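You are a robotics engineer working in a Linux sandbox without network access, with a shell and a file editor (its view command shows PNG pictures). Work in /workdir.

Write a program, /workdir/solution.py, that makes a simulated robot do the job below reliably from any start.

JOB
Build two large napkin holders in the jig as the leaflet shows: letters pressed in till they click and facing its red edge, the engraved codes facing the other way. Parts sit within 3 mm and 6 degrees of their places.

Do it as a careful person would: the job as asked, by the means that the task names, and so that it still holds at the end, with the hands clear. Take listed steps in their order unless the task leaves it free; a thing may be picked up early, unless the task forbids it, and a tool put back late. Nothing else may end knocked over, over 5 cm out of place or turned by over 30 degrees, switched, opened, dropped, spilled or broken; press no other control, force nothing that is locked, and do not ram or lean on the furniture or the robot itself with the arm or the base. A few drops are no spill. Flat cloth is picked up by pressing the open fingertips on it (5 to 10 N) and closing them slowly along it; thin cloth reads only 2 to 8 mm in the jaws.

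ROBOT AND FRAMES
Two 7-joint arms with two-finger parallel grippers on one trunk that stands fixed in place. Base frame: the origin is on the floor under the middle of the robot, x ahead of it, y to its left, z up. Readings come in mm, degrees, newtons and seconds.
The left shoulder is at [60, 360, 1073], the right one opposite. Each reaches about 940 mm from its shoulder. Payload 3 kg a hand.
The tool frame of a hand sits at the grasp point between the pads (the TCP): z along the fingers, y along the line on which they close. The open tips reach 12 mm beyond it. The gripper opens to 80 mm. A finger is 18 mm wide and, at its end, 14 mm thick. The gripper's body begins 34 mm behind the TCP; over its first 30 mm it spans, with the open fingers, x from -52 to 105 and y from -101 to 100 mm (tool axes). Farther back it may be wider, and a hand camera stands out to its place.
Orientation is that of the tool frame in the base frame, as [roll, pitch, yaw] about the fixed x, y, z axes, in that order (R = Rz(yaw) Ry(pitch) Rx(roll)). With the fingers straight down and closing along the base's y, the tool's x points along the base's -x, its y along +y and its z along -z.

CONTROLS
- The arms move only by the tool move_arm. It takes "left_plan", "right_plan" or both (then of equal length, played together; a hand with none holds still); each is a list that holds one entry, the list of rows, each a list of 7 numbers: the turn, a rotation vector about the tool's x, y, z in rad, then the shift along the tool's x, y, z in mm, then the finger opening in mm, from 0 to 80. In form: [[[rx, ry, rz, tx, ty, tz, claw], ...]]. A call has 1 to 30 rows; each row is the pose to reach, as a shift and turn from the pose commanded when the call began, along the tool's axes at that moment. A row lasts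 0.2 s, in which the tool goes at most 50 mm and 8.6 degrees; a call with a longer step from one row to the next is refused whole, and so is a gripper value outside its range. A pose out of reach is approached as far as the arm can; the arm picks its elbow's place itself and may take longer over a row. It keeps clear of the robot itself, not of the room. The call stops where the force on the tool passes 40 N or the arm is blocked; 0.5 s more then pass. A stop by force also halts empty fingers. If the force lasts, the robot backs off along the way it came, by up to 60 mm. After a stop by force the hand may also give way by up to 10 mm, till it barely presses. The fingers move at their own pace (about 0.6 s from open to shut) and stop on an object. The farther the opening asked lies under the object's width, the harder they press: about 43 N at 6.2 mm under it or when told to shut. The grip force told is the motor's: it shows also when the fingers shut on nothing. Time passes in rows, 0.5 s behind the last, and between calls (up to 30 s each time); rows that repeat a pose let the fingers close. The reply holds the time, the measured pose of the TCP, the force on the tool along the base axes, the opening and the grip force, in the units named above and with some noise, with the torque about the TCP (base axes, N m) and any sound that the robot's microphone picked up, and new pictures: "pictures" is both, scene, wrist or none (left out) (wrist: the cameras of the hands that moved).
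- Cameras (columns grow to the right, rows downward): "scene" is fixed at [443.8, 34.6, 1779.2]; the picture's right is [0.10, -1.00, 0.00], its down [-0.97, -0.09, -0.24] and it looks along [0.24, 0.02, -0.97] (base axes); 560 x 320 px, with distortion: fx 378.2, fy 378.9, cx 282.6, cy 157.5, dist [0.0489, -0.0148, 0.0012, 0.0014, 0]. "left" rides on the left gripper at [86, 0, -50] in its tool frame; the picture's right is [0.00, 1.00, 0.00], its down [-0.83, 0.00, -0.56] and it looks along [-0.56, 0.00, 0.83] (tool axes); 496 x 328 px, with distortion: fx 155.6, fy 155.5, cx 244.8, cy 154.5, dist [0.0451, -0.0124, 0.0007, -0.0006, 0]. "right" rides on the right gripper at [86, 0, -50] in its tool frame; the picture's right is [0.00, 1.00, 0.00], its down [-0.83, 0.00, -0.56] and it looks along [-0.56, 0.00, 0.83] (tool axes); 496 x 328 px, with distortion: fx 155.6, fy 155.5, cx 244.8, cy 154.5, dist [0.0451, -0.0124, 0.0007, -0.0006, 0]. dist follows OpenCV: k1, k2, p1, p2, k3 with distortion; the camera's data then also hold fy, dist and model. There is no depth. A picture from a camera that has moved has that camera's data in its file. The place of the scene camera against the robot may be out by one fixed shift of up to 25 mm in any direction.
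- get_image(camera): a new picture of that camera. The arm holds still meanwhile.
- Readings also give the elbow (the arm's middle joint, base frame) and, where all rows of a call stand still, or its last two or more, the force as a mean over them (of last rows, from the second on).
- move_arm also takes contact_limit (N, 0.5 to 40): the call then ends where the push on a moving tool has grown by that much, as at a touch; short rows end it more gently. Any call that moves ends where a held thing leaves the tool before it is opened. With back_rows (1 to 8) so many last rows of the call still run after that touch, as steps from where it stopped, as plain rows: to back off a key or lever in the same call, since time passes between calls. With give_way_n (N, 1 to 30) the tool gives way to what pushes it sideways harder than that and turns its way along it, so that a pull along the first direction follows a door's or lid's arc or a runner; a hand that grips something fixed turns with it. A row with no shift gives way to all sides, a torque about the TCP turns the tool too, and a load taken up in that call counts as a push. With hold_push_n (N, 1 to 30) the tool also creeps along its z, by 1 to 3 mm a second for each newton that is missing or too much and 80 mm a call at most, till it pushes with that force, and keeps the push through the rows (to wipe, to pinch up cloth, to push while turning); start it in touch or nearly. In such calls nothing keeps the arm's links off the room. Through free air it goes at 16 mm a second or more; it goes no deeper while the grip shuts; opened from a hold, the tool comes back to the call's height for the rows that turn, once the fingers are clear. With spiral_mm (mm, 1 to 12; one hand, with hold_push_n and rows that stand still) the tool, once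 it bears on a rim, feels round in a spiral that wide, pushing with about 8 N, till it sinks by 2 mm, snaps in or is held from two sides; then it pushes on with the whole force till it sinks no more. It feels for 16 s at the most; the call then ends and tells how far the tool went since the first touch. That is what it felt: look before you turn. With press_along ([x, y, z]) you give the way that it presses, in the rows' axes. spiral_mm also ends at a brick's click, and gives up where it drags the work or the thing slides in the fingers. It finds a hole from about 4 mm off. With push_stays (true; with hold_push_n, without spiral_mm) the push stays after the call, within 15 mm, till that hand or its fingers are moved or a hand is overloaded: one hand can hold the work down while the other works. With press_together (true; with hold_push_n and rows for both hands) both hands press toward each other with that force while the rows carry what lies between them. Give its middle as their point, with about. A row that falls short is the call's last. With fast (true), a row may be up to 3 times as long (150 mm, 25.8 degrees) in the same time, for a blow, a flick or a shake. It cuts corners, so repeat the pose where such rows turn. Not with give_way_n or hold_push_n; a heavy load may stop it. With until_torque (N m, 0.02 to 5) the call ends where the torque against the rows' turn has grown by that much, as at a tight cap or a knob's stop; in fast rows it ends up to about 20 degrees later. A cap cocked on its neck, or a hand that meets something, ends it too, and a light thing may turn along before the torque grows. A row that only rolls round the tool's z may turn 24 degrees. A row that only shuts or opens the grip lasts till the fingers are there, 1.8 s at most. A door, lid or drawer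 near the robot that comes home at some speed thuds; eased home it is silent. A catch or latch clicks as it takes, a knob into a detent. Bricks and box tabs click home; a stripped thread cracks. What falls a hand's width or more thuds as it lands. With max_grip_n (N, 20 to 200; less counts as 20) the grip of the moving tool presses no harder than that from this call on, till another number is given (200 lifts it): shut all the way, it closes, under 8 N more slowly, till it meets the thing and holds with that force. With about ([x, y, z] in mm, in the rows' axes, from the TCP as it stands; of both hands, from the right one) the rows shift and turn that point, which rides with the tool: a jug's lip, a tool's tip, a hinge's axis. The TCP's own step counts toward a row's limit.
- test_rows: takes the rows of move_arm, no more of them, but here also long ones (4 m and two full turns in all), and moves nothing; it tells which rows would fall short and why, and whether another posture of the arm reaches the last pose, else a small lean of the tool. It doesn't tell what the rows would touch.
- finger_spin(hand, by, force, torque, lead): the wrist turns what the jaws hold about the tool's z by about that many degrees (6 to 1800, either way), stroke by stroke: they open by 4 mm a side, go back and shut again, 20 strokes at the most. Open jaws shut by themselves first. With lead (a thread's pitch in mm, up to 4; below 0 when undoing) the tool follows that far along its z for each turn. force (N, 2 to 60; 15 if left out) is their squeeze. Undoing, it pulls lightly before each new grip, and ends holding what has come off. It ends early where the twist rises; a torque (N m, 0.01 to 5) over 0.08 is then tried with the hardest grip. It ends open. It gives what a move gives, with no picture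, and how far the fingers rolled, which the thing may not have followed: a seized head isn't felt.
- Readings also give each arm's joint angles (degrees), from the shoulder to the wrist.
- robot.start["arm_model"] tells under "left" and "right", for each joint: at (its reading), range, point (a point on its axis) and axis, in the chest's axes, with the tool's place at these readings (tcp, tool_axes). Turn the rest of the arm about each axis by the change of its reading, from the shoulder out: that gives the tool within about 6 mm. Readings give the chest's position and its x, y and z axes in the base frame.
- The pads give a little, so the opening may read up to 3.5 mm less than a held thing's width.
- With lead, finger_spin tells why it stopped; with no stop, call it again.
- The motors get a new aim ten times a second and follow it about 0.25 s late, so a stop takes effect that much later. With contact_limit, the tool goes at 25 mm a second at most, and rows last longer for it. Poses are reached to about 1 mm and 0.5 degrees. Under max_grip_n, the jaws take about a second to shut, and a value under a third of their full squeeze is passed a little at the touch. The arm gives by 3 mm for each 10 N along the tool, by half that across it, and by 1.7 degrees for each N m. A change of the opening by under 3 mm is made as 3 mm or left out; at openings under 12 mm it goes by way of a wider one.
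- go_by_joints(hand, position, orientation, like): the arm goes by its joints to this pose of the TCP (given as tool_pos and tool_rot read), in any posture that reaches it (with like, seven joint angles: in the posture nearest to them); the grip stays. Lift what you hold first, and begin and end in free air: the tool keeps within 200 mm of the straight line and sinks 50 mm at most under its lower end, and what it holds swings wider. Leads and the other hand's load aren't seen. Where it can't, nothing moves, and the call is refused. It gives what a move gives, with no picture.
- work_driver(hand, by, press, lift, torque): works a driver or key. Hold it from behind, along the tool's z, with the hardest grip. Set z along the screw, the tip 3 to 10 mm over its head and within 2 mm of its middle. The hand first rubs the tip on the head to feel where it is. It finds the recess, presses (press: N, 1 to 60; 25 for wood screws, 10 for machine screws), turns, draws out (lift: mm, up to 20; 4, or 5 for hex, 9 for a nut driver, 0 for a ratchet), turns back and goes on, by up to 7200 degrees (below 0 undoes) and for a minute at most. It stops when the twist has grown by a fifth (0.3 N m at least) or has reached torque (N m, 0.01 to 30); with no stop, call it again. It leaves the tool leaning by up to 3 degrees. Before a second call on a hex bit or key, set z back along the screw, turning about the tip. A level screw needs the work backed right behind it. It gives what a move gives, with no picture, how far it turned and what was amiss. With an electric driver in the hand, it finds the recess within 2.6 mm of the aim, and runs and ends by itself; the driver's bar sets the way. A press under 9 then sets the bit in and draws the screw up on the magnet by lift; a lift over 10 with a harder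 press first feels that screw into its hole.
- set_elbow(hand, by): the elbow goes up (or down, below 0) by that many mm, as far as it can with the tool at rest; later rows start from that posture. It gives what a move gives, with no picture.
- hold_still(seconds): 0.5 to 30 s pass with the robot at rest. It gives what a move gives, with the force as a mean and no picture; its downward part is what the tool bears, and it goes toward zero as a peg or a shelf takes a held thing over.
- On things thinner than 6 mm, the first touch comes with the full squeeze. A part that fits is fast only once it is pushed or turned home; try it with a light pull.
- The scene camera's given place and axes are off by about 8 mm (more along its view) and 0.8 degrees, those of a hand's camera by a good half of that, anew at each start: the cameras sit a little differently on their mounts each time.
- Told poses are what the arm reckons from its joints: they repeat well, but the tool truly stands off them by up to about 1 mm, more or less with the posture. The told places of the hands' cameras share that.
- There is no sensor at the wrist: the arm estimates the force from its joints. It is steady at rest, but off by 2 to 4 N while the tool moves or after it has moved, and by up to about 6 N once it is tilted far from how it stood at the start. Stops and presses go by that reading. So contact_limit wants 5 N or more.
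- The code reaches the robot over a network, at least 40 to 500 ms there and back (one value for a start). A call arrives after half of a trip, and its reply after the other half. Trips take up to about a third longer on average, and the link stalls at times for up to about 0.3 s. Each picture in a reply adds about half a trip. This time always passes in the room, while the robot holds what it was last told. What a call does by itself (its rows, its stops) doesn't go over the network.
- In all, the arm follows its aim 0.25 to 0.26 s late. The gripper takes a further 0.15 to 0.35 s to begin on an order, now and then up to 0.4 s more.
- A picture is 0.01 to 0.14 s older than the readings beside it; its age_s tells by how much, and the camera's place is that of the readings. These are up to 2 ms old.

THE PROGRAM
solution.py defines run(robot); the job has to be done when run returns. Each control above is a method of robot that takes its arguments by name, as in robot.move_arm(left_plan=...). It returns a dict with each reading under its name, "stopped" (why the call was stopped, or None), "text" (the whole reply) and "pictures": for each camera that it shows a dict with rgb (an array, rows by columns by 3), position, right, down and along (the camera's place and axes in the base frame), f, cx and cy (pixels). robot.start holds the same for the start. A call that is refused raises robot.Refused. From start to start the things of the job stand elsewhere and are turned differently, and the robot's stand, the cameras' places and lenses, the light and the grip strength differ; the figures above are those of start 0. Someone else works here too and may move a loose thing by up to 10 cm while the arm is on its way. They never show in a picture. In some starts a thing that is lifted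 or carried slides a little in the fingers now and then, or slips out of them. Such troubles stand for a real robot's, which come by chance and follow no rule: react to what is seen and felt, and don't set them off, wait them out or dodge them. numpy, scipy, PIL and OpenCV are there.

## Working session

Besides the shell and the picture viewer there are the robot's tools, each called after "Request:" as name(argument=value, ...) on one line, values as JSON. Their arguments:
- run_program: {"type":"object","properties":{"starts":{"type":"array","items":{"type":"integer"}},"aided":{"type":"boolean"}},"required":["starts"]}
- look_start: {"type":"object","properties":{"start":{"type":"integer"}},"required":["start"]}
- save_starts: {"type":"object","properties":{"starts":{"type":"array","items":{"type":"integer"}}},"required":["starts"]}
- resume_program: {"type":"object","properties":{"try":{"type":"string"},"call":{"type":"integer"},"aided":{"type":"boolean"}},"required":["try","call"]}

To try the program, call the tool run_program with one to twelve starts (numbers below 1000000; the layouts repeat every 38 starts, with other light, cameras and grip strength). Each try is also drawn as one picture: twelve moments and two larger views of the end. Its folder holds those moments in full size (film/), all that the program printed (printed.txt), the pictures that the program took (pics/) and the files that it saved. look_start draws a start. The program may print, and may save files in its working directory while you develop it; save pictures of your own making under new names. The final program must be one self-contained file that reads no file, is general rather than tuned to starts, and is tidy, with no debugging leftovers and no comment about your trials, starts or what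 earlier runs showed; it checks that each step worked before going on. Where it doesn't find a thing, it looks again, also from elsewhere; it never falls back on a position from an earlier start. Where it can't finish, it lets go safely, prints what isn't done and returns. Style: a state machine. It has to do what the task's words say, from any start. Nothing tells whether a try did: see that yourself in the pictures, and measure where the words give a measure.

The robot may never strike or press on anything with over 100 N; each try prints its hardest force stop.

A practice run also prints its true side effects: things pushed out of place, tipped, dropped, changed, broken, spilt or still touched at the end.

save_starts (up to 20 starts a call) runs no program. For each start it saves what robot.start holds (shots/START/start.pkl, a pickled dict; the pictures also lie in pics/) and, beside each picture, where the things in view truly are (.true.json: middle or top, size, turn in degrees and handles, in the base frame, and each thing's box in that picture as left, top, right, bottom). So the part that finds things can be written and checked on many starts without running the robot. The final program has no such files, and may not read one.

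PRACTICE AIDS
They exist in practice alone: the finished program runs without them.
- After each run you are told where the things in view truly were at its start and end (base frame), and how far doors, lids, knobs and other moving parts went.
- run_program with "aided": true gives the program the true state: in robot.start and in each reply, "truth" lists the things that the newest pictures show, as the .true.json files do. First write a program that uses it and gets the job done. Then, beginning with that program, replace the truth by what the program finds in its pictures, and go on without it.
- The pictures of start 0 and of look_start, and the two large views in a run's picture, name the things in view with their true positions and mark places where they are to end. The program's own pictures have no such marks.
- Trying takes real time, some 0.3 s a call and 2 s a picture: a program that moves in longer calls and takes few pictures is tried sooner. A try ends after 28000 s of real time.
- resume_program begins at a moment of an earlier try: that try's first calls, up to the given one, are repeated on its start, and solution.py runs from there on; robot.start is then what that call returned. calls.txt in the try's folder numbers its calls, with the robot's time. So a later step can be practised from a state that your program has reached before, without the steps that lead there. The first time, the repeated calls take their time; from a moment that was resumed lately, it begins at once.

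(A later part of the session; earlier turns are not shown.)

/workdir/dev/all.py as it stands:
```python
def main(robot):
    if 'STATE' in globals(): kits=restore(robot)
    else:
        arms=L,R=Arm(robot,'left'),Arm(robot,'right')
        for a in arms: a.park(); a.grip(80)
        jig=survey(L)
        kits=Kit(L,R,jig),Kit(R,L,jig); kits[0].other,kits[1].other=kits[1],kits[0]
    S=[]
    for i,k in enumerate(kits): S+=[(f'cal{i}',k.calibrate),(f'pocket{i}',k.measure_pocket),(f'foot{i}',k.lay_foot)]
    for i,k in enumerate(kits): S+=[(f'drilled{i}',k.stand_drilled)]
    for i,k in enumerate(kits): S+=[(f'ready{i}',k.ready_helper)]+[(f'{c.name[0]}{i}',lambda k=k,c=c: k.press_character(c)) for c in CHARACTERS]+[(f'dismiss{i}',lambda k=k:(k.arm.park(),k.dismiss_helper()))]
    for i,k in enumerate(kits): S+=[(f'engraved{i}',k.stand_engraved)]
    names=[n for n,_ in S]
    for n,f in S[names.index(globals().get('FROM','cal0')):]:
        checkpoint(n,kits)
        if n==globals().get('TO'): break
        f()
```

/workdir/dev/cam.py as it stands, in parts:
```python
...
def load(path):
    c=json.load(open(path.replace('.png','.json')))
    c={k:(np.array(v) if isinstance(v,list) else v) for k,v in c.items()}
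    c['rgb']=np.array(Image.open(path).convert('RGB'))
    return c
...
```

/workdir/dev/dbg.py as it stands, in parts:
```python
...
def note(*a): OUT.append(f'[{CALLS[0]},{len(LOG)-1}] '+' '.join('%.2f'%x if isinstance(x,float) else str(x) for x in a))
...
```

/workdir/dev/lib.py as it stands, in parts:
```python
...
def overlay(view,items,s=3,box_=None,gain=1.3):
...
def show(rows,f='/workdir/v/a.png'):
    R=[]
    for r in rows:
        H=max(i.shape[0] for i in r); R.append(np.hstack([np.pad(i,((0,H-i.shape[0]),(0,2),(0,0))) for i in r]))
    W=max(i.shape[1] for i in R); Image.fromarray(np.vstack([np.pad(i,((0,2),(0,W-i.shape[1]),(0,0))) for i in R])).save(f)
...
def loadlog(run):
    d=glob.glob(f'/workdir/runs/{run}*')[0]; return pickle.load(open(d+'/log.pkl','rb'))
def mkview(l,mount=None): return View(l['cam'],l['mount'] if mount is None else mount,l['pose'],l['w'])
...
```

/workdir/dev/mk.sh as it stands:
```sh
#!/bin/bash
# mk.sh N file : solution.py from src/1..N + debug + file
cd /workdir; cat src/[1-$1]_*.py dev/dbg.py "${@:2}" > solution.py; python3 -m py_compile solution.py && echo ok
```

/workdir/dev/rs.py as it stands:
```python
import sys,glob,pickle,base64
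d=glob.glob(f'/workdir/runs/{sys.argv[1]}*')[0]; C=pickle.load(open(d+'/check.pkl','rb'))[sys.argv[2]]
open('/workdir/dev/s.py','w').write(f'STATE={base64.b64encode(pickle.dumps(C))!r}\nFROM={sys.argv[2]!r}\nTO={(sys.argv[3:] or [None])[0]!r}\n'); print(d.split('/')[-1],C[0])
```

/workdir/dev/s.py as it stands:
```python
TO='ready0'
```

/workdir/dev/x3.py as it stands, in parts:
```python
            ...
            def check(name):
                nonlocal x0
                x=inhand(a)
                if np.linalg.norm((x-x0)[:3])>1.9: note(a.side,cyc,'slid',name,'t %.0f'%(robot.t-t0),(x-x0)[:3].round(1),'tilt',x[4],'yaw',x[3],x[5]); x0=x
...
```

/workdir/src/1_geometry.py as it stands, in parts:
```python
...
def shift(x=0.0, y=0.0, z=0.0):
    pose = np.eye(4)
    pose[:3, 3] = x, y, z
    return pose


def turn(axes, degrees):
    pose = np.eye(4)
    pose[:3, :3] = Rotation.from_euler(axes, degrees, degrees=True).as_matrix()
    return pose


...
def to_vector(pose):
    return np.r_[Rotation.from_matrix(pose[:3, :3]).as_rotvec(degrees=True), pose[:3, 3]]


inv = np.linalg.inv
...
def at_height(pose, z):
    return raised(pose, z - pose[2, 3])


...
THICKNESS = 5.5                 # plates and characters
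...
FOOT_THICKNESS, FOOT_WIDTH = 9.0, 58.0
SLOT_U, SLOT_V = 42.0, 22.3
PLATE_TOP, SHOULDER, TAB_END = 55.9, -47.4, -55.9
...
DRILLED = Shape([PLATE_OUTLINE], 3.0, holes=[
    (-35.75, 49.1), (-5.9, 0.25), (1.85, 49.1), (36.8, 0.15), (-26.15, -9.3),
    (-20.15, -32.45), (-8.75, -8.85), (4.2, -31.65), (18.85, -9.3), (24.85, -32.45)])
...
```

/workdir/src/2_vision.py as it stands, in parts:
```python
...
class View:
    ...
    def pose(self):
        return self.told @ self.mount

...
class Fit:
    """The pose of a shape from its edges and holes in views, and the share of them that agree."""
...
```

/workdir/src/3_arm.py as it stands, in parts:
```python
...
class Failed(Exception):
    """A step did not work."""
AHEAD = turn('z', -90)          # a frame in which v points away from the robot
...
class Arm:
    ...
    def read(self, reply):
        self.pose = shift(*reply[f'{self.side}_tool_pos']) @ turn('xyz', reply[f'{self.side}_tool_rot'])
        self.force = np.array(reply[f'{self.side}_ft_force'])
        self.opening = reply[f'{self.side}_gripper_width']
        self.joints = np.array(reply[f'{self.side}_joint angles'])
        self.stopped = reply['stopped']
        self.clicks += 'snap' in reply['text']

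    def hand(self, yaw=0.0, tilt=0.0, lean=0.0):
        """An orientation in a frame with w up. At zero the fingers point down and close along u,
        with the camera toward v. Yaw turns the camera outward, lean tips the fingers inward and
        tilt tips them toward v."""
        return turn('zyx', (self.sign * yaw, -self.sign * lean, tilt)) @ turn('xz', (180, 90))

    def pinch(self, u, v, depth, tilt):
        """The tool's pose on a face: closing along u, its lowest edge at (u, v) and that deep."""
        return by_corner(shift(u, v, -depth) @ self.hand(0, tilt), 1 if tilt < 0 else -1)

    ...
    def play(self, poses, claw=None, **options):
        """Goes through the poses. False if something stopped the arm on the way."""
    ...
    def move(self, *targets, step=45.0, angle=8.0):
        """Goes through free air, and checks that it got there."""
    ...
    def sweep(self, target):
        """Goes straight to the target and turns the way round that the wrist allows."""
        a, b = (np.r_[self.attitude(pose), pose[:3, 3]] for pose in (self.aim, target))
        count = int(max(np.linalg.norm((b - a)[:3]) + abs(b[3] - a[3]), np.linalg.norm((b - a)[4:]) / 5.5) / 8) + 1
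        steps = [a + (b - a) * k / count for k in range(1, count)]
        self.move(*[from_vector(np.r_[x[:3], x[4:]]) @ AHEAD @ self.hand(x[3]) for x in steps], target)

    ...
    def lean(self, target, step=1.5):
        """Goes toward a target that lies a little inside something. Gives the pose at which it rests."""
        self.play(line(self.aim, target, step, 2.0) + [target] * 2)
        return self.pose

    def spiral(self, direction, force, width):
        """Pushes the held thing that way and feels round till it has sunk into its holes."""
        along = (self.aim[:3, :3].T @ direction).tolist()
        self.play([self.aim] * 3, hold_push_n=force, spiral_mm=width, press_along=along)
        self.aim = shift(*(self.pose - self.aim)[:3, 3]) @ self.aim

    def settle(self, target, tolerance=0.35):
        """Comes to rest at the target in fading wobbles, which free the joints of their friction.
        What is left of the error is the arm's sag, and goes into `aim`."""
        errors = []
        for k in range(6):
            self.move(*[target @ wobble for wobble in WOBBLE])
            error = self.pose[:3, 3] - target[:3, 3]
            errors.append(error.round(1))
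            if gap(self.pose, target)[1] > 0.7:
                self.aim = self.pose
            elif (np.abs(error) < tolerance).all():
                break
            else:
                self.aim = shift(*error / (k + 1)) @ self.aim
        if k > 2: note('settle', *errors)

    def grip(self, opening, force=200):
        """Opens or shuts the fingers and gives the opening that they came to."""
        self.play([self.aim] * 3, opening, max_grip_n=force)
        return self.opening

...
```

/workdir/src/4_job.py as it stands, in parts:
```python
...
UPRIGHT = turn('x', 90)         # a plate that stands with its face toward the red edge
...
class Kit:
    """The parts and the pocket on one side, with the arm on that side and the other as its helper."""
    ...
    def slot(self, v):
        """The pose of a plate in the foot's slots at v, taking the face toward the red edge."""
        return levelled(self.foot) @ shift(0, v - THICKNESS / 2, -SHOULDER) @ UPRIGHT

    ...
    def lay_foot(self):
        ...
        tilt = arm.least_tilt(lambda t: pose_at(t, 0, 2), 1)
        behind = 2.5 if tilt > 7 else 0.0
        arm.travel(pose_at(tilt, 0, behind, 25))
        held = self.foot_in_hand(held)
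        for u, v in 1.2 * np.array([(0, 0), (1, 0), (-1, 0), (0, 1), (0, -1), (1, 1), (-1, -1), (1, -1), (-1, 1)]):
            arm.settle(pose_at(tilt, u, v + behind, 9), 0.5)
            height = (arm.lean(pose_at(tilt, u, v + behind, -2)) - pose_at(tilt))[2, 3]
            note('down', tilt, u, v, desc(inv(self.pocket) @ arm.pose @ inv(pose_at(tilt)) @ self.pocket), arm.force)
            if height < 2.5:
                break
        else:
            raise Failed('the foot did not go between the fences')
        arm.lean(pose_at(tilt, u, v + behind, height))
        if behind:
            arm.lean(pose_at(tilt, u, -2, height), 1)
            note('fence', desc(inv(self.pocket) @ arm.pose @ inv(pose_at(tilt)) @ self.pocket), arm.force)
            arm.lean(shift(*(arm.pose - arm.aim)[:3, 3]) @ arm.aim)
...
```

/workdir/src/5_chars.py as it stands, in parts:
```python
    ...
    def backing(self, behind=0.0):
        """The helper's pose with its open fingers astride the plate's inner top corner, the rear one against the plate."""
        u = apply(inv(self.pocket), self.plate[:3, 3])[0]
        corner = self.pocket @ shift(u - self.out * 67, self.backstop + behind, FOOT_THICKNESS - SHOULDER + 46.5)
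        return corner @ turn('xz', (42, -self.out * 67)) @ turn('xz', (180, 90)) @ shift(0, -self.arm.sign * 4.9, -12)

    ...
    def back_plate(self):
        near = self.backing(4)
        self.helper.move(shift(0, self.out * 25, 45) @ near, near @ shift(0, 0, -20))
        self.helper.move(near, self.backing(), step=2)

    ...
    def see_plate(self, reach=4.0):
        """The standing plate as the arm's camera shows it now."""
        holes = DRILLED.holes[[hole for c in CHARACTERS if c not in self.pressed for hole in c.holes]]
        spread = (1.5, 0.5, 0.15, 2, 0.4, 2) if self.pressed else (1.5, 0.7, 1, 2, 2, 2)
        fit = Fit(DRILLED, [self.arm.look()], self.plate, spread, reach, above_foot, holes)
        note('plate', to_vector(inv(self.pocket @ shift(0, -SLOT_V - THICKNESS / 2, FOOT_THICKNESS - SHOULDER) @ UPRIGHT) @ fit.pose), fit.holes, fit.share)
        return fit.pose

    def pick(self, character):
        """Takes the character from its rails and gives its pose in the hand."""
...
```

```bash
cd /workdir; for s in 36 27 20; do echo "== $s"; grep -E "down|fence|plate|insert|standing|off|settle|!" runs/045_start$s/notes.txt | cut -c1-170; done; sed -n '/foot1/,$p' runs/045_start17/notes.txt | cut -c1-150
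```

```text
== 36
[61,17] down 1.00 0.00 0.00 [ 0.04 -0.19  0.86 -0.19  0.12  0.04] [-2.6 -0.1  8.1]
[125,35] down 1.00 0.00 0.00 [-0.19 -0.7   1.15 -0.54 -0.17  0.  ] [-4.3  1.   8.3]
[167,42] plate [-0.12 -0.16 -0.28 -0.24  0.32 -0.16] 0.56 10 foot [-0.96 -0.35 -0.29  0.66 -0.09  0.3 ] 0.97
[171,42] insert 0.00 0.00 [ 0.12  0.13 -0.44 -0.   -0.16  0.17] [-2.1  0.1  7.1]
[176,43] standing [ 0.09  0.23 -0.36 -0.01  0.16  0.07] 0.65 10
[215,49] plate [-0.28  0.45 -1.4   0.28 -0.32  0.01] 0.43 10 foot [ 0.63  1.25  1.34  0.57  0.03 -0.38] 0.98
[220,49] insert 0.00 0.00 [ 0.34  0.43 -0.27 -0.25 -0.01 -0.02] [-2.3  0.7  7.2]
[225,50] standing [ 0.03  0.15 -0.14  0.15 -0.23  0.03] 0.56 10
== 27
[61,17] down 1.00 0.00 0.00 [-0.4   0.36  0.33 -0.18  0.06  0.19] [0.6 1.  3.7]
[124,35] down 1.00 0.00 0.00 [-0.46 -0.07  0.6  -0.18  0.26  0.08] [-3.8 -3.   4.3]
[166,42] plate [ 0.31  0.57 -1.63  0.18  0.08  0.14] 0.58 10 foot [-1.25  2.8  -0.67  0.57  0.18  0.28] 0.97
[171,42] insert 0.00 0.00 [ 0.19  0.59 -0.33 -0.08 -0.09  0.26] [1.1 0.9 5.7]
[176,43] standing [-0.2  -0.13  0.56 -0.09  0.02  0.05] 0.65 10
[216,49] plate [ 0.26  0.15  1.3  -0.13  0.34 -0.22] 0.47 10 foot [ 0.53 -2.03  0.01  0.24  0.01 -0.17] 0.97
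[219,49] insert 0.00 0.00 [-0.43  8.41 -0.67 -0.    0.12 -0.32] [-2.8 -3.1 10.4]
[222,49] insert -1.60 0.00 [-2.18  8.48 -0.29 -0.    0.22 -0.52] [-2.2 -1.9 10.4]
[226,49] insert 1.60 0.00 [ 1.27 -0.09  0.57 -0.16  0.13 -0.32] [-2.8 -2.8  5.7]
[231,50] standing [ 0.73  0.41  0.45  0.12  0.16 -0.19] 0.65 10
== 20
[63,17] down 1.00 0.00 0.00 [-0.07  0.18  1.72 -0.32 -0.11  0.13] [-2.3  0.2  6.8]
[126,35] down 1.00 0.00 0.00 [-0.21 -0.06  1.05 -0.25 -0.12 -0.11] [-1.2 -0.2  6.5]
[169,42] plate [-0.41 -0.11  0.58 -0.16 -0.25  0.56] 0.60 10 foot [-1.82 -1.85 -0.02  0.65 -0.01  0.27] 0.98
[174,42] insert 0.00 0.00 [ 0.13 -0.35  0.35 -0.08 -0.08  0.19] [-3.3  1.2  6. ]
[179,43] standing [ 0.31 -0.04 -0.58  0.05  0.    0.15] 0.73 10
[218,49] plate [ 0.07  0.22 -0.88  0.31  0.02  0.23] 0.46 10 foot [ 2.31  2.38 -0.22  0.57  0.01 -0.12] 0.97
[222,49] insert 0.00 0.00 [-0.22  0.63 -0.65 -0.08  0.08  0.08] [-1.4 -1.7  8.6]
[227,50] standing [-0.77  0.15  0.92  0.05 -0.09 -0.04] 0.55 10
[104,31] == foot1
[108,32] find [-0.35  0.49 -0.09 -0.2  -0.04 -0.05] 0.77 0.93 0
[115,33] find [ 0.16  1.71 -0.2  -0.09 -0.    0.18] 0.76 0.96 0
[121,34] held [ 1.22  0.99  0.76  0.2  -0.03 -0.22] 0.75
[125,35] held [-0.67  0.08 -0.22  0.07 -0.04 -0.04] 0.90
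[127,35] down 15.50 0.00 0.00 [-0.32  2.77  3.53 -0.49 -0.03  0.12] [-0.3 -0.6  8.2]
[130,35] down 15.50 1.20 0.00 [ 0.02  2.27  3.62 -0.48 -0.13  0.12] [-0.9  1.7  9.3]
[132,35] down 15.50 -1.20 0.00 [-0.92  2.77  3.53 -0.49 -0.03  0.12] [-0.4 -2.4  8.3]
[134,35] down 15.50 0.00 1.20 [-0.24  3.56  3.63 -0.49 -0.03  0.22] [-1.3 -1.   7.8]
[138,35] down 15.50 0.00 -1.20 [-0.17  1.44  3.87 -0.32  0.09  0.05] [0.9 1.3 8.9]
[140,35] down 15.50 1.20 1.20 [ 0.55  3.57  3.62 -0.47 -0.23  0.22] [0.6 0.8 8.3]
[144,35] down 15.50 -1.20 -1.20 [-1.27  1.26  3.64 -0.51  0.07  0.12] [-0.2 -1.2  9.6]
[146,35] down 15.50 1.20 -1.20 [ 0.9   1.4   3.64 -0.39 -0.12  0.19] [-1.1  0.2 10.2]
[148,35] down 15.50 -1.20 1.20 [-0.96  3.16  3.64 -0.51  0.07  0.12] [-1.3  0.6 10.6]
[148,35] FAILED the foot did not go between the fences
```

```bash
cd /workdir; sed -i 's/            if height < 2.5:$/            if height < (4.4 if behind else 2.5):/' src/4_job.py; python3 dev/rs.py 045_start20 ready0 dismiss0; dev/mk.sh 5 dev/s.py dev/all.py
```

```text
045_start20 232
ok
```

Request:
resume_program(try="045_start20", call=232, aided=true)

```text
start 20: the program ran to its end; ended at 631 s after 105 calls; force stops 0; side effects: none; picture: runs/046_start20/film.png
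truly, at the start (base frame, mm): large slotted foot middle [605.0, 270.0, 758.0], turned -90.0 degrees; large engraved plate middle [695.0, 270.0, 804.0], turned -90.0 degrees; large drilled plate middle [828.0, 270.0, 797.0], turned -90.0 degrees; large slotted foot middle [605.0, -360.0, 758.0], turned -90.0 degrees; large engraved plate middle [695.0, -360.0, 804.0], turned -90.0 degrees; large drilled plate middle [828.0, -360.0, 797.0], turned -90.0 degrees; large letter k middle [676.0, 96.0, 755.0], turned -90.0 degrees; large letter n middle [676.0, 24.0, 755.0], turned -90.0 degrees; large digit eight middle [608.0, 60.0, 755.0], turned -90.0 degrees; large digit five middle [608.0, 112.0, 755.0], turned -90.0 degrees; large digit eight middle [608.0, 8.0, 755.0], turned -90.0 degrees; large letter k middle [676.0, -186.0, 755.0], turned -90.0 degrees; large letter n middle [676.0, -114.0, 755.0], turned -90.0 degrees; large digit eight middle [608.0, -98.0, 755.0], turned -90.0 degrees; large digit five middle [608.0, -202.0, 755.0], turned -90.0 degrees; large digit eight middle [608.0, -150.0, 755.0], turned -90.0 degrees
truly, at the end (base frame, mm): large slotted foot middle [877.0, 44.0, 752.0], turned -98.0 degrees; large engraved plate middle [695.0, 270.0, 804.0], turned -90.0 degrees; large drilled plate middle [783.0, -141.0, 805.0], turned -90.0 degrees; large slotted foot middle [805.0, -141.0, 753.0], turned -90.0 degrees; large engraved plate middle [695.0, -360.0, 804.0], turned -90.0 degrees; large drilled plate middle [864.0, 50.0, 806.0], turned -98.0 degrees; large digit eight middle [860.0, 72.0, 784.0], turned -98.0 degrees; large digit five middle [608.0, 112.0, 755.0], turned -90.0 degrees; large digit eight middle [804.0, 24.0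, 759.0], turned -22.0 degrees; large letter k middle [676.0, -186.0, 755.0], turned -90.0 degrees; large letter n middle [676.0, -114.0, 755.0], turned -90.0 degrees; large digit eight middle [608.0, -98.0, 755.0], turned -90.0 degrees; large digit five middle [608.0, -202.0, 755.0], turned -90.0 degrees; large digit eight middle [608.0, -150.0, 755.0], turned -90.0 degrees; napkin holder leaflet middle [1073.0, -139.0, 873.0], turned -83.0 degrees
[337,17] off [-0.2   2.93  2.14 -4.58 -0.02 -3.76]
[337,17] MOVE FAILED target [ 820.1    33.53  793.81 -179.94  -61.25   -0.51] at [ 814.6   33.6  791.6 -175.8  -64.1   -5.4] q [   7.4   65.2   24.3   73.7 -135.4   36.   -54.3]
[337,17] FAILED the left arm did not get to its pose (out of reach)
```

```bash
cd /workdir; cut -c1-260 runs/046_start20/notes.txt
```

```text
[232,-1] == ready0
[236,-1] == l0
[242,1] left 8 [ 0.29  0.17  0.39  0.28 -0.01  0.09] 0.93 0.85
[244,1] touch 0.06 [-4.5 -0.3  7.6]
[250,1] grip [ 0.   -0.18  0.05  0.18  0.16  0.  ] 17.80
[254,1] q [  35.9   45.5  -10.1  101.8 -135.1   30.4  -19.6]
[255,2] plate [-0.09 -0.04 -0.07  0.46  1.51 -0.72] 9 0.77
[259,3] plate [ 0.07 -0.03 -0.08  0.34  1.47 -0.61] 10 0.64
[263,5] plate [ 0.05 -0.05 -0.08  0.39  1.19 -0.34] 9 0.66
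[269,6]   ! move_arm the left tool went since the first touch: [4.9, 4.0, 4.5]
[270,7] plate [ 0.31 -0.04  2.05 -2.83  4.02 -0.93] 4 0.18
[270,7] entry 0.00 0.00 [-1.03 -0.23  1.24 -3.59  4.79  5.14] [-1.29 -0.21 -0.89 -1.05  2.88  5.82] 18.00 [-9.1 -2.1 -0.7]
[274,7] push 11 13 16 20 w -6.00 click 
[276,8] plate [-1.73  0.46  5.92 -1.64 -0.33 -2.16] 3 0.05
[276,8] home [-0.72 -0.21  1.33 -3.29  4.54  4.71] [ 1.04 -0.7  -4.68 -2.73  8.51  5.89] 18.00 [-4.5 -2.5 -1.6]
[281,9] end [('eight', [780.0, 74.0, 785.0], -90.0, 90)]
[282,9] == r0
[289,11] right 8 [ 0.24 -0.16  0.05  0.05 -0.   -0.07] 0.91 0.91
[291,11] touch 0.50 [-0.5 -0.6  0.1]
[300,11] settle [3.4 0.6 2.8] [-0.1  0.5  0.2] [-0.1  0.2  0.3] [ 0.2 -0.2 -0.4] [ 0.5  0.1 -0.4] [ 0.2 -0.4  0. ]
[301,11] grip [ 0.1  -0.35 -0.11 -0.25 -0.07 -0.11] 18.00
[305,11] q [  60.8   56.7  -36.8   93.3 -124.    16.3   -9.6]
[306,12] plate [-0.21 -0.47 -0.03 -1.41  1.35 -0.33] 7 0.78
[312,14] plate [-0.25 -0.33 -0.03 -1.25  1.05 -0.1 ] 8 0.68
[318,15]   ! move_arm left hand out of reach, approached as far as the arm can: row 3 (row 3: the arm would meet the robot's body; short by 0.0 mm and 0.0 degrees) | the left tool went since the first touch: [67.0, 3.4, -1
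[319,16] plate [-0.25 -0.33 -0.03 -1.25  1.05 -0.1 ] 0 0.00
[319,16] entry -3.29 4.54 [  4.05  -1.72  -3.52  -7.18   3.74 -57.26] [  4.05  -1.72  -3.52  -7.18   3.74 -57.26] 16.30 [-2.   1.6 -0.2]
[332,16] push 4 6 8 10 11 11 11 11 11 11 11 11 11 w -19.50  
[334,17] plate [-0.25 -0.33 -0.03 -1.25  1.05 -0.1 ] 0 0.00
[334,17] home [  4.05  -1.82  -3.51  -5.68   3.29 -46.77] [  4.05  -1.82  -3.51  -5.68   3.29 -46.77] 16.30 [-0.6  0.8  0. ]
[336,17] off [ 0.06  4.55  3.96 -7.36 -0.77 -9.66]
[337,17]   ! move_arm left hand out of reach, approached as far as the arm can: row 4 (row 4: the arm would meet the other arm; short by 3.0 mm and 2.0 degrees)
[337,17] off [-0.2   2.93  2.14 -4.58 -0.02 -3.76]
[337,17] MOVE FAILED target [ 820.1    33.53  793.81 -179.94  -61.25   -0.51] at [ 814.6   33.6  791.6 -175.8  -64.1   -5.4] q [   7.4   65.2   24.3   73.7 -135.4   36.   -54.3]
[337,17] FAILED the left arm did not get to its pose (out of reach)
```

```bash
cd /workdir; python3 - <<'E'
p='src/3_arm.py'; s=open(p).read()
old=s[s.index("    def spiral(self"):s.index("    def settle(self")]
s=s.replace(old,''); open(p,'w').write(s)
E
cat > dev/x1.py <<'E'
def press_character(self, character):
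    arm = self.arm
    held = self.pick(character)
    def pose_at(w, u=0.0, v=0.0):
        pivot = shift(0, character.pinch[1])
        return self.plate @ shift(*character.seat) @ shift(u, v, w) @ pivot @ turn('x', -character.pitch) @ inv(pivot) @ inv(held)
    def seated(plate):
        return to_vector(inv(plate @ shift(*character.seat)) @ arm.pose @ held)
    arm.sweep(at_height(arm.aim, 815))
    arm.sweep(shift(*at_height(pose_at(70), 835)[:3, 3]) @ AHEAD @ arm.hand(0, 88))
    arm.sweep(pose_at(70))
    self.plate = self.see_plate(6)
    arm.move(pose_at(50)); self.back_plate()
    self.plate = self.see_plate()
    self.backstop += 1.7 * np.clip(to_vector(inv(self.slot(-SLOT_V)) @ self.plate)[0], 0, 2)
    self.helper.move(self.backing(), step=1)
    arm.grip(0)
    for style in 'ABC':
        for v in (1.6,.8,0,-.8,-1.6):
            for u in (-1.6,-.8,0,.8,1.6):
                arm.move(pose_at(14),pose_at(30),step=6)
                self.plate=self.see_plate(6)
                arm.settle(pose_at(12.5,u,v),0.3); a=seated(self.plate); rest=arm.force
                if style=='A': arm.lean(pose_at(5,u,v),1)
                if style=='B': arm.play([pose_at(w+r*(-1)**k,u+r*np.cos(2.1*k),v+r*np.sin(2.1*k)) for k,(w,r) in enumerate(zip(np.linspace(12,5,18),np.linspace(1.2,0,18)))]+[pose_at(5,u,v)]*2)
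                if style=='C':
                    arm.play([pose_at(w+.8*(-1)**k*(r>0),u+r*np.cos(1.05*k),v+r*np.sin(1.05*k)) for k,(w,r) in enumerate(zip(np.r_[10,8.5,np.linspace(7.5,6.5,24)],np.r_[1,2,np.linspace(2.3,0,24)]))]+[pose_at(5,u,v)]*3)
                b=seated(self.plate); c=seated(self.see_plate(10))
                note('try',style,u,v,a[3:],b[3:],c[3:],(rest-arm.force)[0],arm.opening,arm.clicks)
                if arm.clicks: raise Failed('clicked')
    raise Failed('stop')
Kit.press_character=press_character
E
dev/mk.sh 5 dev/s.py dev/x1.py dev/all.py
```

```text
ok
```

Request:
resume_program(try="045_start20", call=232, aided=true)

```text
start 20: the program ran to its end; ended at 1237 s after 307 calls; force stops 0; side effects: none; picture: runs/047_start20/film.png
truly, at the start (base frame, mm): large slotted foot middle [605.0, 270.0, 758.0], turned -90.0 degrees; large engraved plate middle [695.0, 270.0, 804.0], turned -90.0 degrees; large drilled plate middle [828.0, 270.0, 797.0], turned -90.0 degrees; large slotted foot middle [605.0, -360.0, 758.0], turned -90.0 degrees; large engraved plate middle [695.0, -360.0, 804.0], turned -90.0 degrees; large drilled plate middle [828.0, -360.0, 797.0], turned -90.0 degrees; large letter k middle [676.0, 96.0, 755.0], turned -90.0 degrees; large letter n middle [676.0, 24.0, 755.0], turned -90.0 degrees; large digit eight middle [608.0, 60.0, 755.0], turned -90.0 degrees; large digit five middle [608.0, 112.0, 755.0], turned -90.0 degrees; large digit eight middle [608.0, 8.0, 755.0], turned -90.0 degrees; large letter k middle [676.0, -186.0, 755.0], turned -90.0 degrees; large letter n middle [676.0, -114.0, 755.0], turned -90.0 degrees; large digit eight middle [608.0, -98.0, 755.0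], turned -90.0 degrees; large digit five middle [608.0, -202.0, 755.0], turned -90.0 degrees; large digit eight middle [608.0, -150.0, 755.0], turned -90.0 degrees
truly, at the end (base frame, mm): large slotted foot middle [805.0, 50.0, 753.0], turned -90.0 degrees; large engraved plate middle [695.0, 270.0, 804.0], turned -90.0 degrees; large drilled plate middle [782.0, -140.0, 805.0], turned -90.0 degrees; large slotted foot middle [805.0, -140.0, 753.0], turned -90.0 degrees; large engraved plate middle [695.0, -360.0, 804.0], turned -90.0 degrees; large drilled plate middle [783.0, 51.0, 805.0], turned -90.0 degrees; large digit eight middle [756.0, 58.0, 754.0], turned -1.0 degrees; large digit eight middle [608.0, 8.0, 755.0], turned -90.0 degrees; large letter k middle [676.0, -186.0, 755.0], turned -90.0 degrees; large letter n middle [676.0, -114.0, 755.0], turned -90.0 degrees; large digit eight middle [608.0, -98.0, 755.0], turned -90.0 degrees; large digit five middle [608.0, -202.0, 755.0], turned -90.0 degrees; large digit eight middle [608.0, -150.0, 755.0], turned -90.0 degrees; napkin holder leaflet middle [1073.0, -139.0, 873.0], turned -83.0 degrees
[539,82]   ! move_arm stopped in row 7 (left hand): the held thing left the tool; the commanded pose is now the measured one
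[539,82] MOVE FAILED target [ 758.63   71.92  790.59 -179.65  -61.32   -0.78] at [ 758.6   72.5  791.  -179.6  -61.4   -0.7] q [  34.8   53.1  -13.7   87.9 -131.4   22.7  -23.4]
[539,82] FAILED the left arm did not get to its pose (stopped in row 7 (left hand): the held thing left the tool; the commanded pose is now the measured one)
```

```bash
cd /workdir; grep -E "try|grip|touch|!" runs/047_start20/notes.txt | cut -d' ' -f3- | tr -s ' ' | cut -c1-130
```

```text
0.08 [-5. 0.2 8.4]
[ 0. 0.09 0.03 -0.24 0.32 -0.2 ] 18.00
A -1.60 1.60 [-1.38 1.67 12.5 ] [-1.27 1.56 7.31] [-5.57 -2.38 6.08] 5.10 18.00 0
A -0.80 1.60 [-0.56 1.84 12.76] [-0.76 1.73 6.67] [-5.86 -3.11 6.12] 3.60 18.00 0
A 0 1.60 [ 0.01 1.51 12.87] [0.06 1.62 6.68] [-10.63 -5.91 9.06] 7.90 17.80 0
A 0.80 1.60 [ 1.1 1.52 12.59] [1.28 2.2 9.31] [-11.26 -7.3 13. ] 11.80 17.30 0
A 1.60 1.60 [ 1.43 1.37 12.78] [2.11 1.83 9.41] [-8.03 -5.67 5.62] 12.10 17.30 0
A -1.60 0.80 [-1.34 0.92 12.45] [-0.86 1.18 9.27] [-13.64 -7.74 13.33] 12.10 17.30 0
A -0.80 0.80 [-0.75 0.86 12.29] [-0.06 1.22 9.31] [-12.75 -7.98 13.22] 12.00 17.30 0
A 0 0.80 [ 0.01 0.94 12.55] [0.38 0.79 9.47] [-9.46 -6.43 5.94] 11.20 17.30 0
A 0.80 0.80 [ 0.56 0.71 12.59] [0.95 0.76 9.52] [-11.83 -8.15 13.8 ] 10.10 17.30 0
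A 1.60 0.80 [ 1.35 0.67 12.72] [1.52 0.85 9.54] [-8.54 -6.59 6.08] 12.20 17.30 0
A -1.60 0 [-1.71 0.05 12.59] [-1.22 0.32 9.51] [-14.16 -8.78 13.71] 11.80 17.30 0
A -0.80 0 [-0.51 -0.21 12.34] [-0.84 0.44 9.37] [-13.57 -8.38 13.56] 11.60 17.30 0
A 0 0 [-0.07 0.09 12.54] [0.19 0.56 9.77] [-12.73 -8.37 13.65] 10.60 17.30 0
A 0.80 0 [ 0.78 0.12 12.58] [0.74 0.48 9.31] [-12.16 -8.34 13.4 ] 10.60 17.30 0
A 1.60 0 [ 1.31 0.03 12.7 ] [ 1.66 0.5 10.12] [-11.42 -8.25 14.39] 11.30 17.00 0
A -1.60 -0.80 [-1.56 -1.08 12.51] [-1.38 -0.7 9.93] [-11.26 -8.14 6.79] 13.40 17.00 0
A -0.80 -0.80 [-0.82 -1.29 12.41] [-0.54 -0.84 9.94] [-13.92 -9.31 14.17] 11.60 17.00 0
A 0 -0.80 [ 0.2 -0.69 12.49] [ 0.5 -0.54 10.02] [-12.34 -9.1 13.12] 12.50 17.00 0
A 0.80 -0.80 [ 1.05 -0.63 12.34] [ 1.24 -0.77 9.76] [-11.78 -9.79 12.37] 12.10 17.00 0
A 1.60 -0.80 [ 2.08 -1.16 12.1 ] [ 1.98 -0.53 9.83] [-10.8 -9.47 12.97] 12.70 17.00 0
A -1.60 -1.60 [-1.49 -1.73 12.62] [-1.02 -1.79 10.06] [-16.72 -13.23 10.23] 14.30 17.00 0
A -0.80 -1.60 [-1.25 -1.72 12.78] [-0.27 -1.64 9.89] [-13.07 -10.34 13.8 ] 14.20 17.00 0
A 0 -1.60 [ 0.18 -1.77 12.18] [ 0.54 -1.62 9.91] [-12.72 -10.81 11.76] 14.20 17.00 0
A 0.80 -1.60 [ 0.85 -1.39 12.43] [ 1.13 -1.24 9.96] [-14.9 -12.35 14.46] 14.40 17.00 0
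A 1.60 -1.60 [ 1.59 -1.55 12.65] [ 1.76 -1.29 9.88] [ 1.31 -1.73 10.67] 11.90 16.80 0
B -1.60 1.60 [-1.51 1.76 12.4 ] [-1.15 1.74 10.12] [-14.34 -7.6 14.65] 15.40 16.80 0
B -0.80 1.60 [-0.54 1.77 12.5 ] [-0.15 1.63 10.03] [-13.41 -7.84 14.29] 14.60 16.80 0
B 0 1.60 [ 0.02 1.72 12.31] [ 0.11 1.77 10.24] [-13.13 -8.03 14.35] 15.30 16.80 0
B 0.80 1.60 [ 0.96 1.44 12.63] [ 1.73 2.11 10.54] [-10.95 -7.85 14.16] 16.50 16.80 0
B 1.60 1.60 [ 1.85 1.77 12.57] [ 2.12 1.78 10.36] [-8.02 -5.85 6.17] 11.30 16.80 0
B -1.60 0.80 [-1.54 0.76 12.67] [-1.15 1.27 10.61] [-13.91 -8.04 14.73] 14.80 16.80 0
B -0.80 0.80 [-0.84 0.93 12.69] [-0.05 1.71 10.31] [-12.68 -7.59 14.54] 16.00 16.80 0
B 0 0.80 [-0.24 0.8 12.58] [ 0.73 1.38 10.7 ] [-12.11 -7.59 14.86] 14.10 16.80 0
B 0.80 0.80 [ 0.9 0.75 12.7 ] [ 1.58 1.5 10.22] [-11.38 -7.51 14.92] 14.50 16.80 0
B 1.60 0.80 [ 1.4 0.82 12.64] [ 2.45 1.08 10.46] [-9.79 -7.37 15.07] 14.30 16.80 0
B -1.60 0 [-1.73 -0.03 12.51] [-0.84 0.24 10.42] [-13.43 -8.14 15.15] 11.40 16.80 0
B -0.80 0 [-1. 0.18 12.3 ] [ 0.01 0.24 10.52] [-13.08 -8.89 14.91] 13.30 16.80 0
B 0 0 [-0.17 -0. 12.32] [ 0.61 -0.44 10.04] [-12.82 -9.37 14.99] 13.30 16.80 0
B 0.80 0 [ 0.58 -0.23 12.72] [ 1.26 0.33 10.25] [-4.61 -4.53 9.89] 14.30 16.80 0
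 ! move_arm stopped in row 7 (left hand): the held thing left the tool; the commanded pose is now the measured one
```

```bash
cd /workdir; grep -E "plate" runs/047_start20/notes.txt | head -14 | tr -s ' '; cat > dev/t1.py <<'E'
exec(open('/workdir/dev/lib.py').read())
L=loadlog('047_start20')
for i in range(2,14): print(i,[(t['name'][-5:],t['centre'],t['yaw'],t['tilt']) for t in L[i]['truth'] if t['centre'][2]>770 and 20<t['centre'][1]<100], L[i]['pose'][:3,3])
show([[overlay(mkview(L[i]),[],2)[60:560,100:900] for i in p] for p in ((4,5),(7,11))])
E
python3 dev/t1.py
```

```text
[255,2] plate [-0.1 -0.02 -0.05 0.44 1.47 -0.92] 9 0.74
[259,3] plate [-0.1 -0.06 -0.08 0.4 1.41 -0.64] 9 0.70
[263,4] plate [-0.04 -0. -0.12 0.47 1.49 -0.48] 9 0.63
[267,5] plate [-0.01 -0.89 0.91 4.44 5.93 1.21] 0 0.60
[269,6] plate [-0.11 -0.05 -0.17 -0.52 1.29 0.06] 9 0.65
[272,7] plate [ 0.21 -0.91 0.95 4.21 6.71 1.17] 1 0.58
[274,8] plate [-0.22 -0.11 -0.07 -0.91 1.33 -0.37] 9 0.65
[282,9] plate [ 3.71 -1.09 1.39 9.23 10.24 -0.31] 1 0.44
[284,10] plate [-0.16 -0. -0.1 -0.72 1.33 -0.31] 9 0.65
[288,11] plate [ 5.65 -0.67 0.57 11.63 12.35 -0.7 ] 1 0.41
[290,12] plate [-0.26 -0.15 -0.11 -0.61 1.35 -0.48] 9 0.62
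[294,13] plate [-0.61 0.76 -1.45 10.06 8.08 2.64] 0 0.54
[296,14] plate [-0.19 -0.14 -0.1 -0.44 1.41 -0.42] 9 0.63
[299,15] plate [ 6.06 -0.95 1.09 11.91 12.32 -0.74] 1 0.41
2 [('plate', [783.0, 49.0, 805.0], -90.0, 90), ('eight', [716.0, 73.0, 783.0], -88.0, 89)] [701.2  72.  790. ]
3 [('plate', [783.0, 49.0, 806.0], -90.0, 90), ('eight', [737.0, 72.0, 784.0], -88.0, 89)] [721.3  71.6 790.7]
4 [('plate', [783.0, 49.0, 806.0], -90.0, 90), ('eight', [757.0, 72.0, 783.0], -88.0, 89)] [741.7  71.1 790.1]
5 [('plate', [784.0, 50.0, 806.0], -90.0, 89), ('eight', [779.0, 73.0, 785.0], -89.0, 88)] [764.2  73.  792. ]
6 [('plate', [783.0, 50.0, 806.0], -90.0, 90), ('eight', [756.0, 72.0, 783.0], -89.0, 88)] [741.1  72.1 790.1]
7 [('plate', [784.0, 51.0, 806.0], -90.0, 89), ('eight', [779.0, 74.0, 785.0], -89.0, 88)] [764.3  73.5 792. ]
8 [('plate', [783.0, 51.0, 805.0], -90.0, 90), ('eight', [756.0, 73.0, 784.0], -89.0, 90)] [740.7  72.9 791. ]
9 [('plate', [784.0, 50.0, 806.0], -90.0, 89), ('eight', [780.0, 73.0, 785.0], -90.0, 88)] [764.7  73.  791.9]
10 [('plate', [783.0, 50.0, 805.0], -90.0, 90), ('eight', [757.0, 74.0, 783.0], -90.0, 90)] [741.7  73.5 790.1]
11 [('plate', [784.0, 50.0, 806.0], -90.0, 89), ('eight', [776.0, 73.0, 783.0], -94.0, 89)] [762.   71.6 792.5]
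12 [('plate', [783.0, 50.0, 805.0], -90.0, 90), ('eight', [755.0, 74.0, 781.0], -94.0, 90)] [740.9  72.5 790. ]
13 [('plate', [784.0, 50.0, 806.0], -90.0, 89), ('eight', [776.0, 72.0, 783.0], -94.0, 89)] [762.1  70.7 792.2]
```

View /workdir/v/a.png

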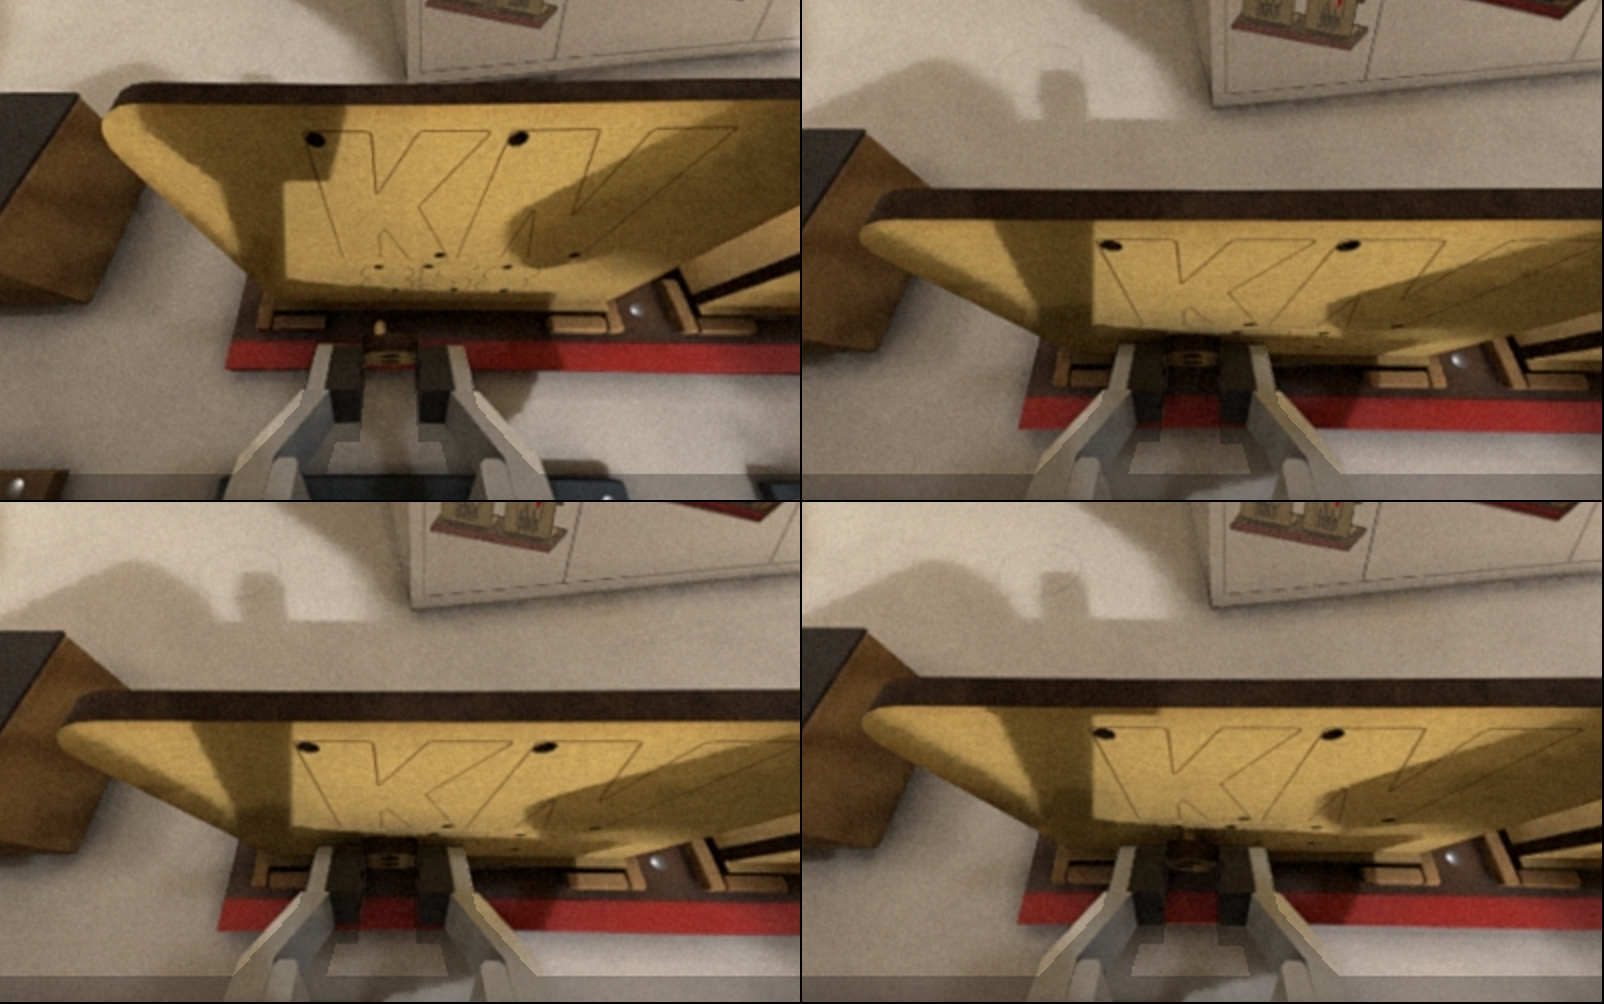

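```bash
cd /workdir; cat > dev/t1.py <<'E'
exec(open('/workdir/dev/lib.py').read())
L=loadlog('047_start20'); K=pickle.load(open('/workdir/runs/047_start20/check.pkl','rb'))['l0'][1][0]['kit']
nom=K['pocket'] @ shift(0, -SLOT_V - THICKNESS / 2, FOOT_THICKNESS - SHOULDER) @ UPRIGHT
P=K['plate']
for i in (2,3): P=Fit(DRILLED,[mkview(L[i])],P,(1.5,.7,1,2,2,2),6,above_foot).pose
for i in range(4,50,2):
    P=Fit(DRILLED,[mkview(L[i])],P,(1.5,.7,1,2,2,2),6,above_foot).pose
    v=mkview(L[i+1])
    f0=Fit(DRILLED,[v],P@shift(0,0,-1),(1,.02,.02,.02,.02,1.5),10,above_foot,DRILLED.holes[:0])
    f=Fit(DRILLED,[v],f0.pose,(.5,.5,.1,1,.3,.5),2.5,above_foot)
    s=shift(-23.12,-20.84)
    print(to_vector(inv(P@s)@f0.pose@s)[[0,5]],round(f0.share,2),to_vector(inv(P@s)@f.pose@s),round(f.share,2),f.holes)
E
python3 dev/t1.py
```

```text
[-0.79 -0.09] 0.52 [-0.76 -0.16 -0.05 -0.82 -0.22 -0.24] 0.56 7
[-0.89 -0.82] 0.51 [-0.59 -0.18  0.09 -0.34  0.2  -1.05] 0.58 5
[-1.03 -0.49] 0.54 [-0.74 -0.07 -0.12  0.4   0.05 -0.74] 0.57 6
[-1.4  -0.54] 0.54 [-0.93 -0.23  0.03  0.01  0.29 -0.9 ] 0.61 7
[-1.06 -0.6 ] 0.59 [-0.89 -0.02  0.05  0.18 -0.01 -0.73] 0.57 7
[-1.11 -0.46] 0.6 [-0.95 -0.02 -0.01 -0.03 -0.19 -0.67] 0.59 7
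[-1.1  -0.52] 0.54 [-1.03 -0.05 -0.12 -0.12  0.09 -0.53] 0.58 8
[-1.04 -0.44] 0.58 [-0.9  -0.09  0.01 -0.04  0.   -0.56] 0.59 7
[-1.11 -0.84] 0.58 [-0.78 -0.01  0.02  0.06  0.13 -1.04] 0.58 7
[-1.09 -0.48] 0.6 [-0.81 -0.1   0.05  0.07 -0.04 -0.74] 0.61 7
[-1.35 -0.25] 0.52 [-0.77 -0.24  0.13  0.36  0.25 -0.74] 0.54 8
[-0.97 -0.67] 0.6 [-0.93 -0.05 -0.02 -0.03 -0.17 -0.75] 0.58 7
[-0.93 -0.5 ] 0.63 [-0.82  0.11 -0.05  0.15  0.04 -0.49] 0.57 8
[-0.95 -0.73] 0.62 [-0.68 -0.04  0.08  0.17 -0.01 -0.94] 0.6 7
[-1.13 -0.81] 0.61 [-0.96  0.1  -0.01  0.28  0.02 -0.87] 0.61 7
[-1.29 -1.03] 0.59 [-1.19  0.08 -0.06  0.28  0.04 -1.02] 0.57 7
[-1.5  -0.36] 0.55 [-1.05 -0.07 -0.01  0.54 -0.05 -0.8 ] 0.59 7
[-1.17 -0.7 ] 0.59 [-1.03  0.05 -0.06  0.04 -0.14 -0.83] 0.6 7
[-1.4 -0.9] 0.58 [-1.12  0.01 -0.02  0.3   0.19 -1.  ] 0.59 7
[-1.72 -1.04] 0.6 [-1.44 -0.11  0.14  0.11  0.09 -1.26] 0.62 7
[-1.45 -0.88] 0.61 [-1.24 -0.02 -0.04  0.12 -0.05 -1.07] 0.6 7
[-1.22 -0.78] 0.58 [-1.   -0.06 -0.    0.05 -0.34 -1.13] 0.57 6
[-1.63 -0.93] 0.6 [-1.14 -0.11  0.08  0.47 -0.   -1.37] 0.63 6
```

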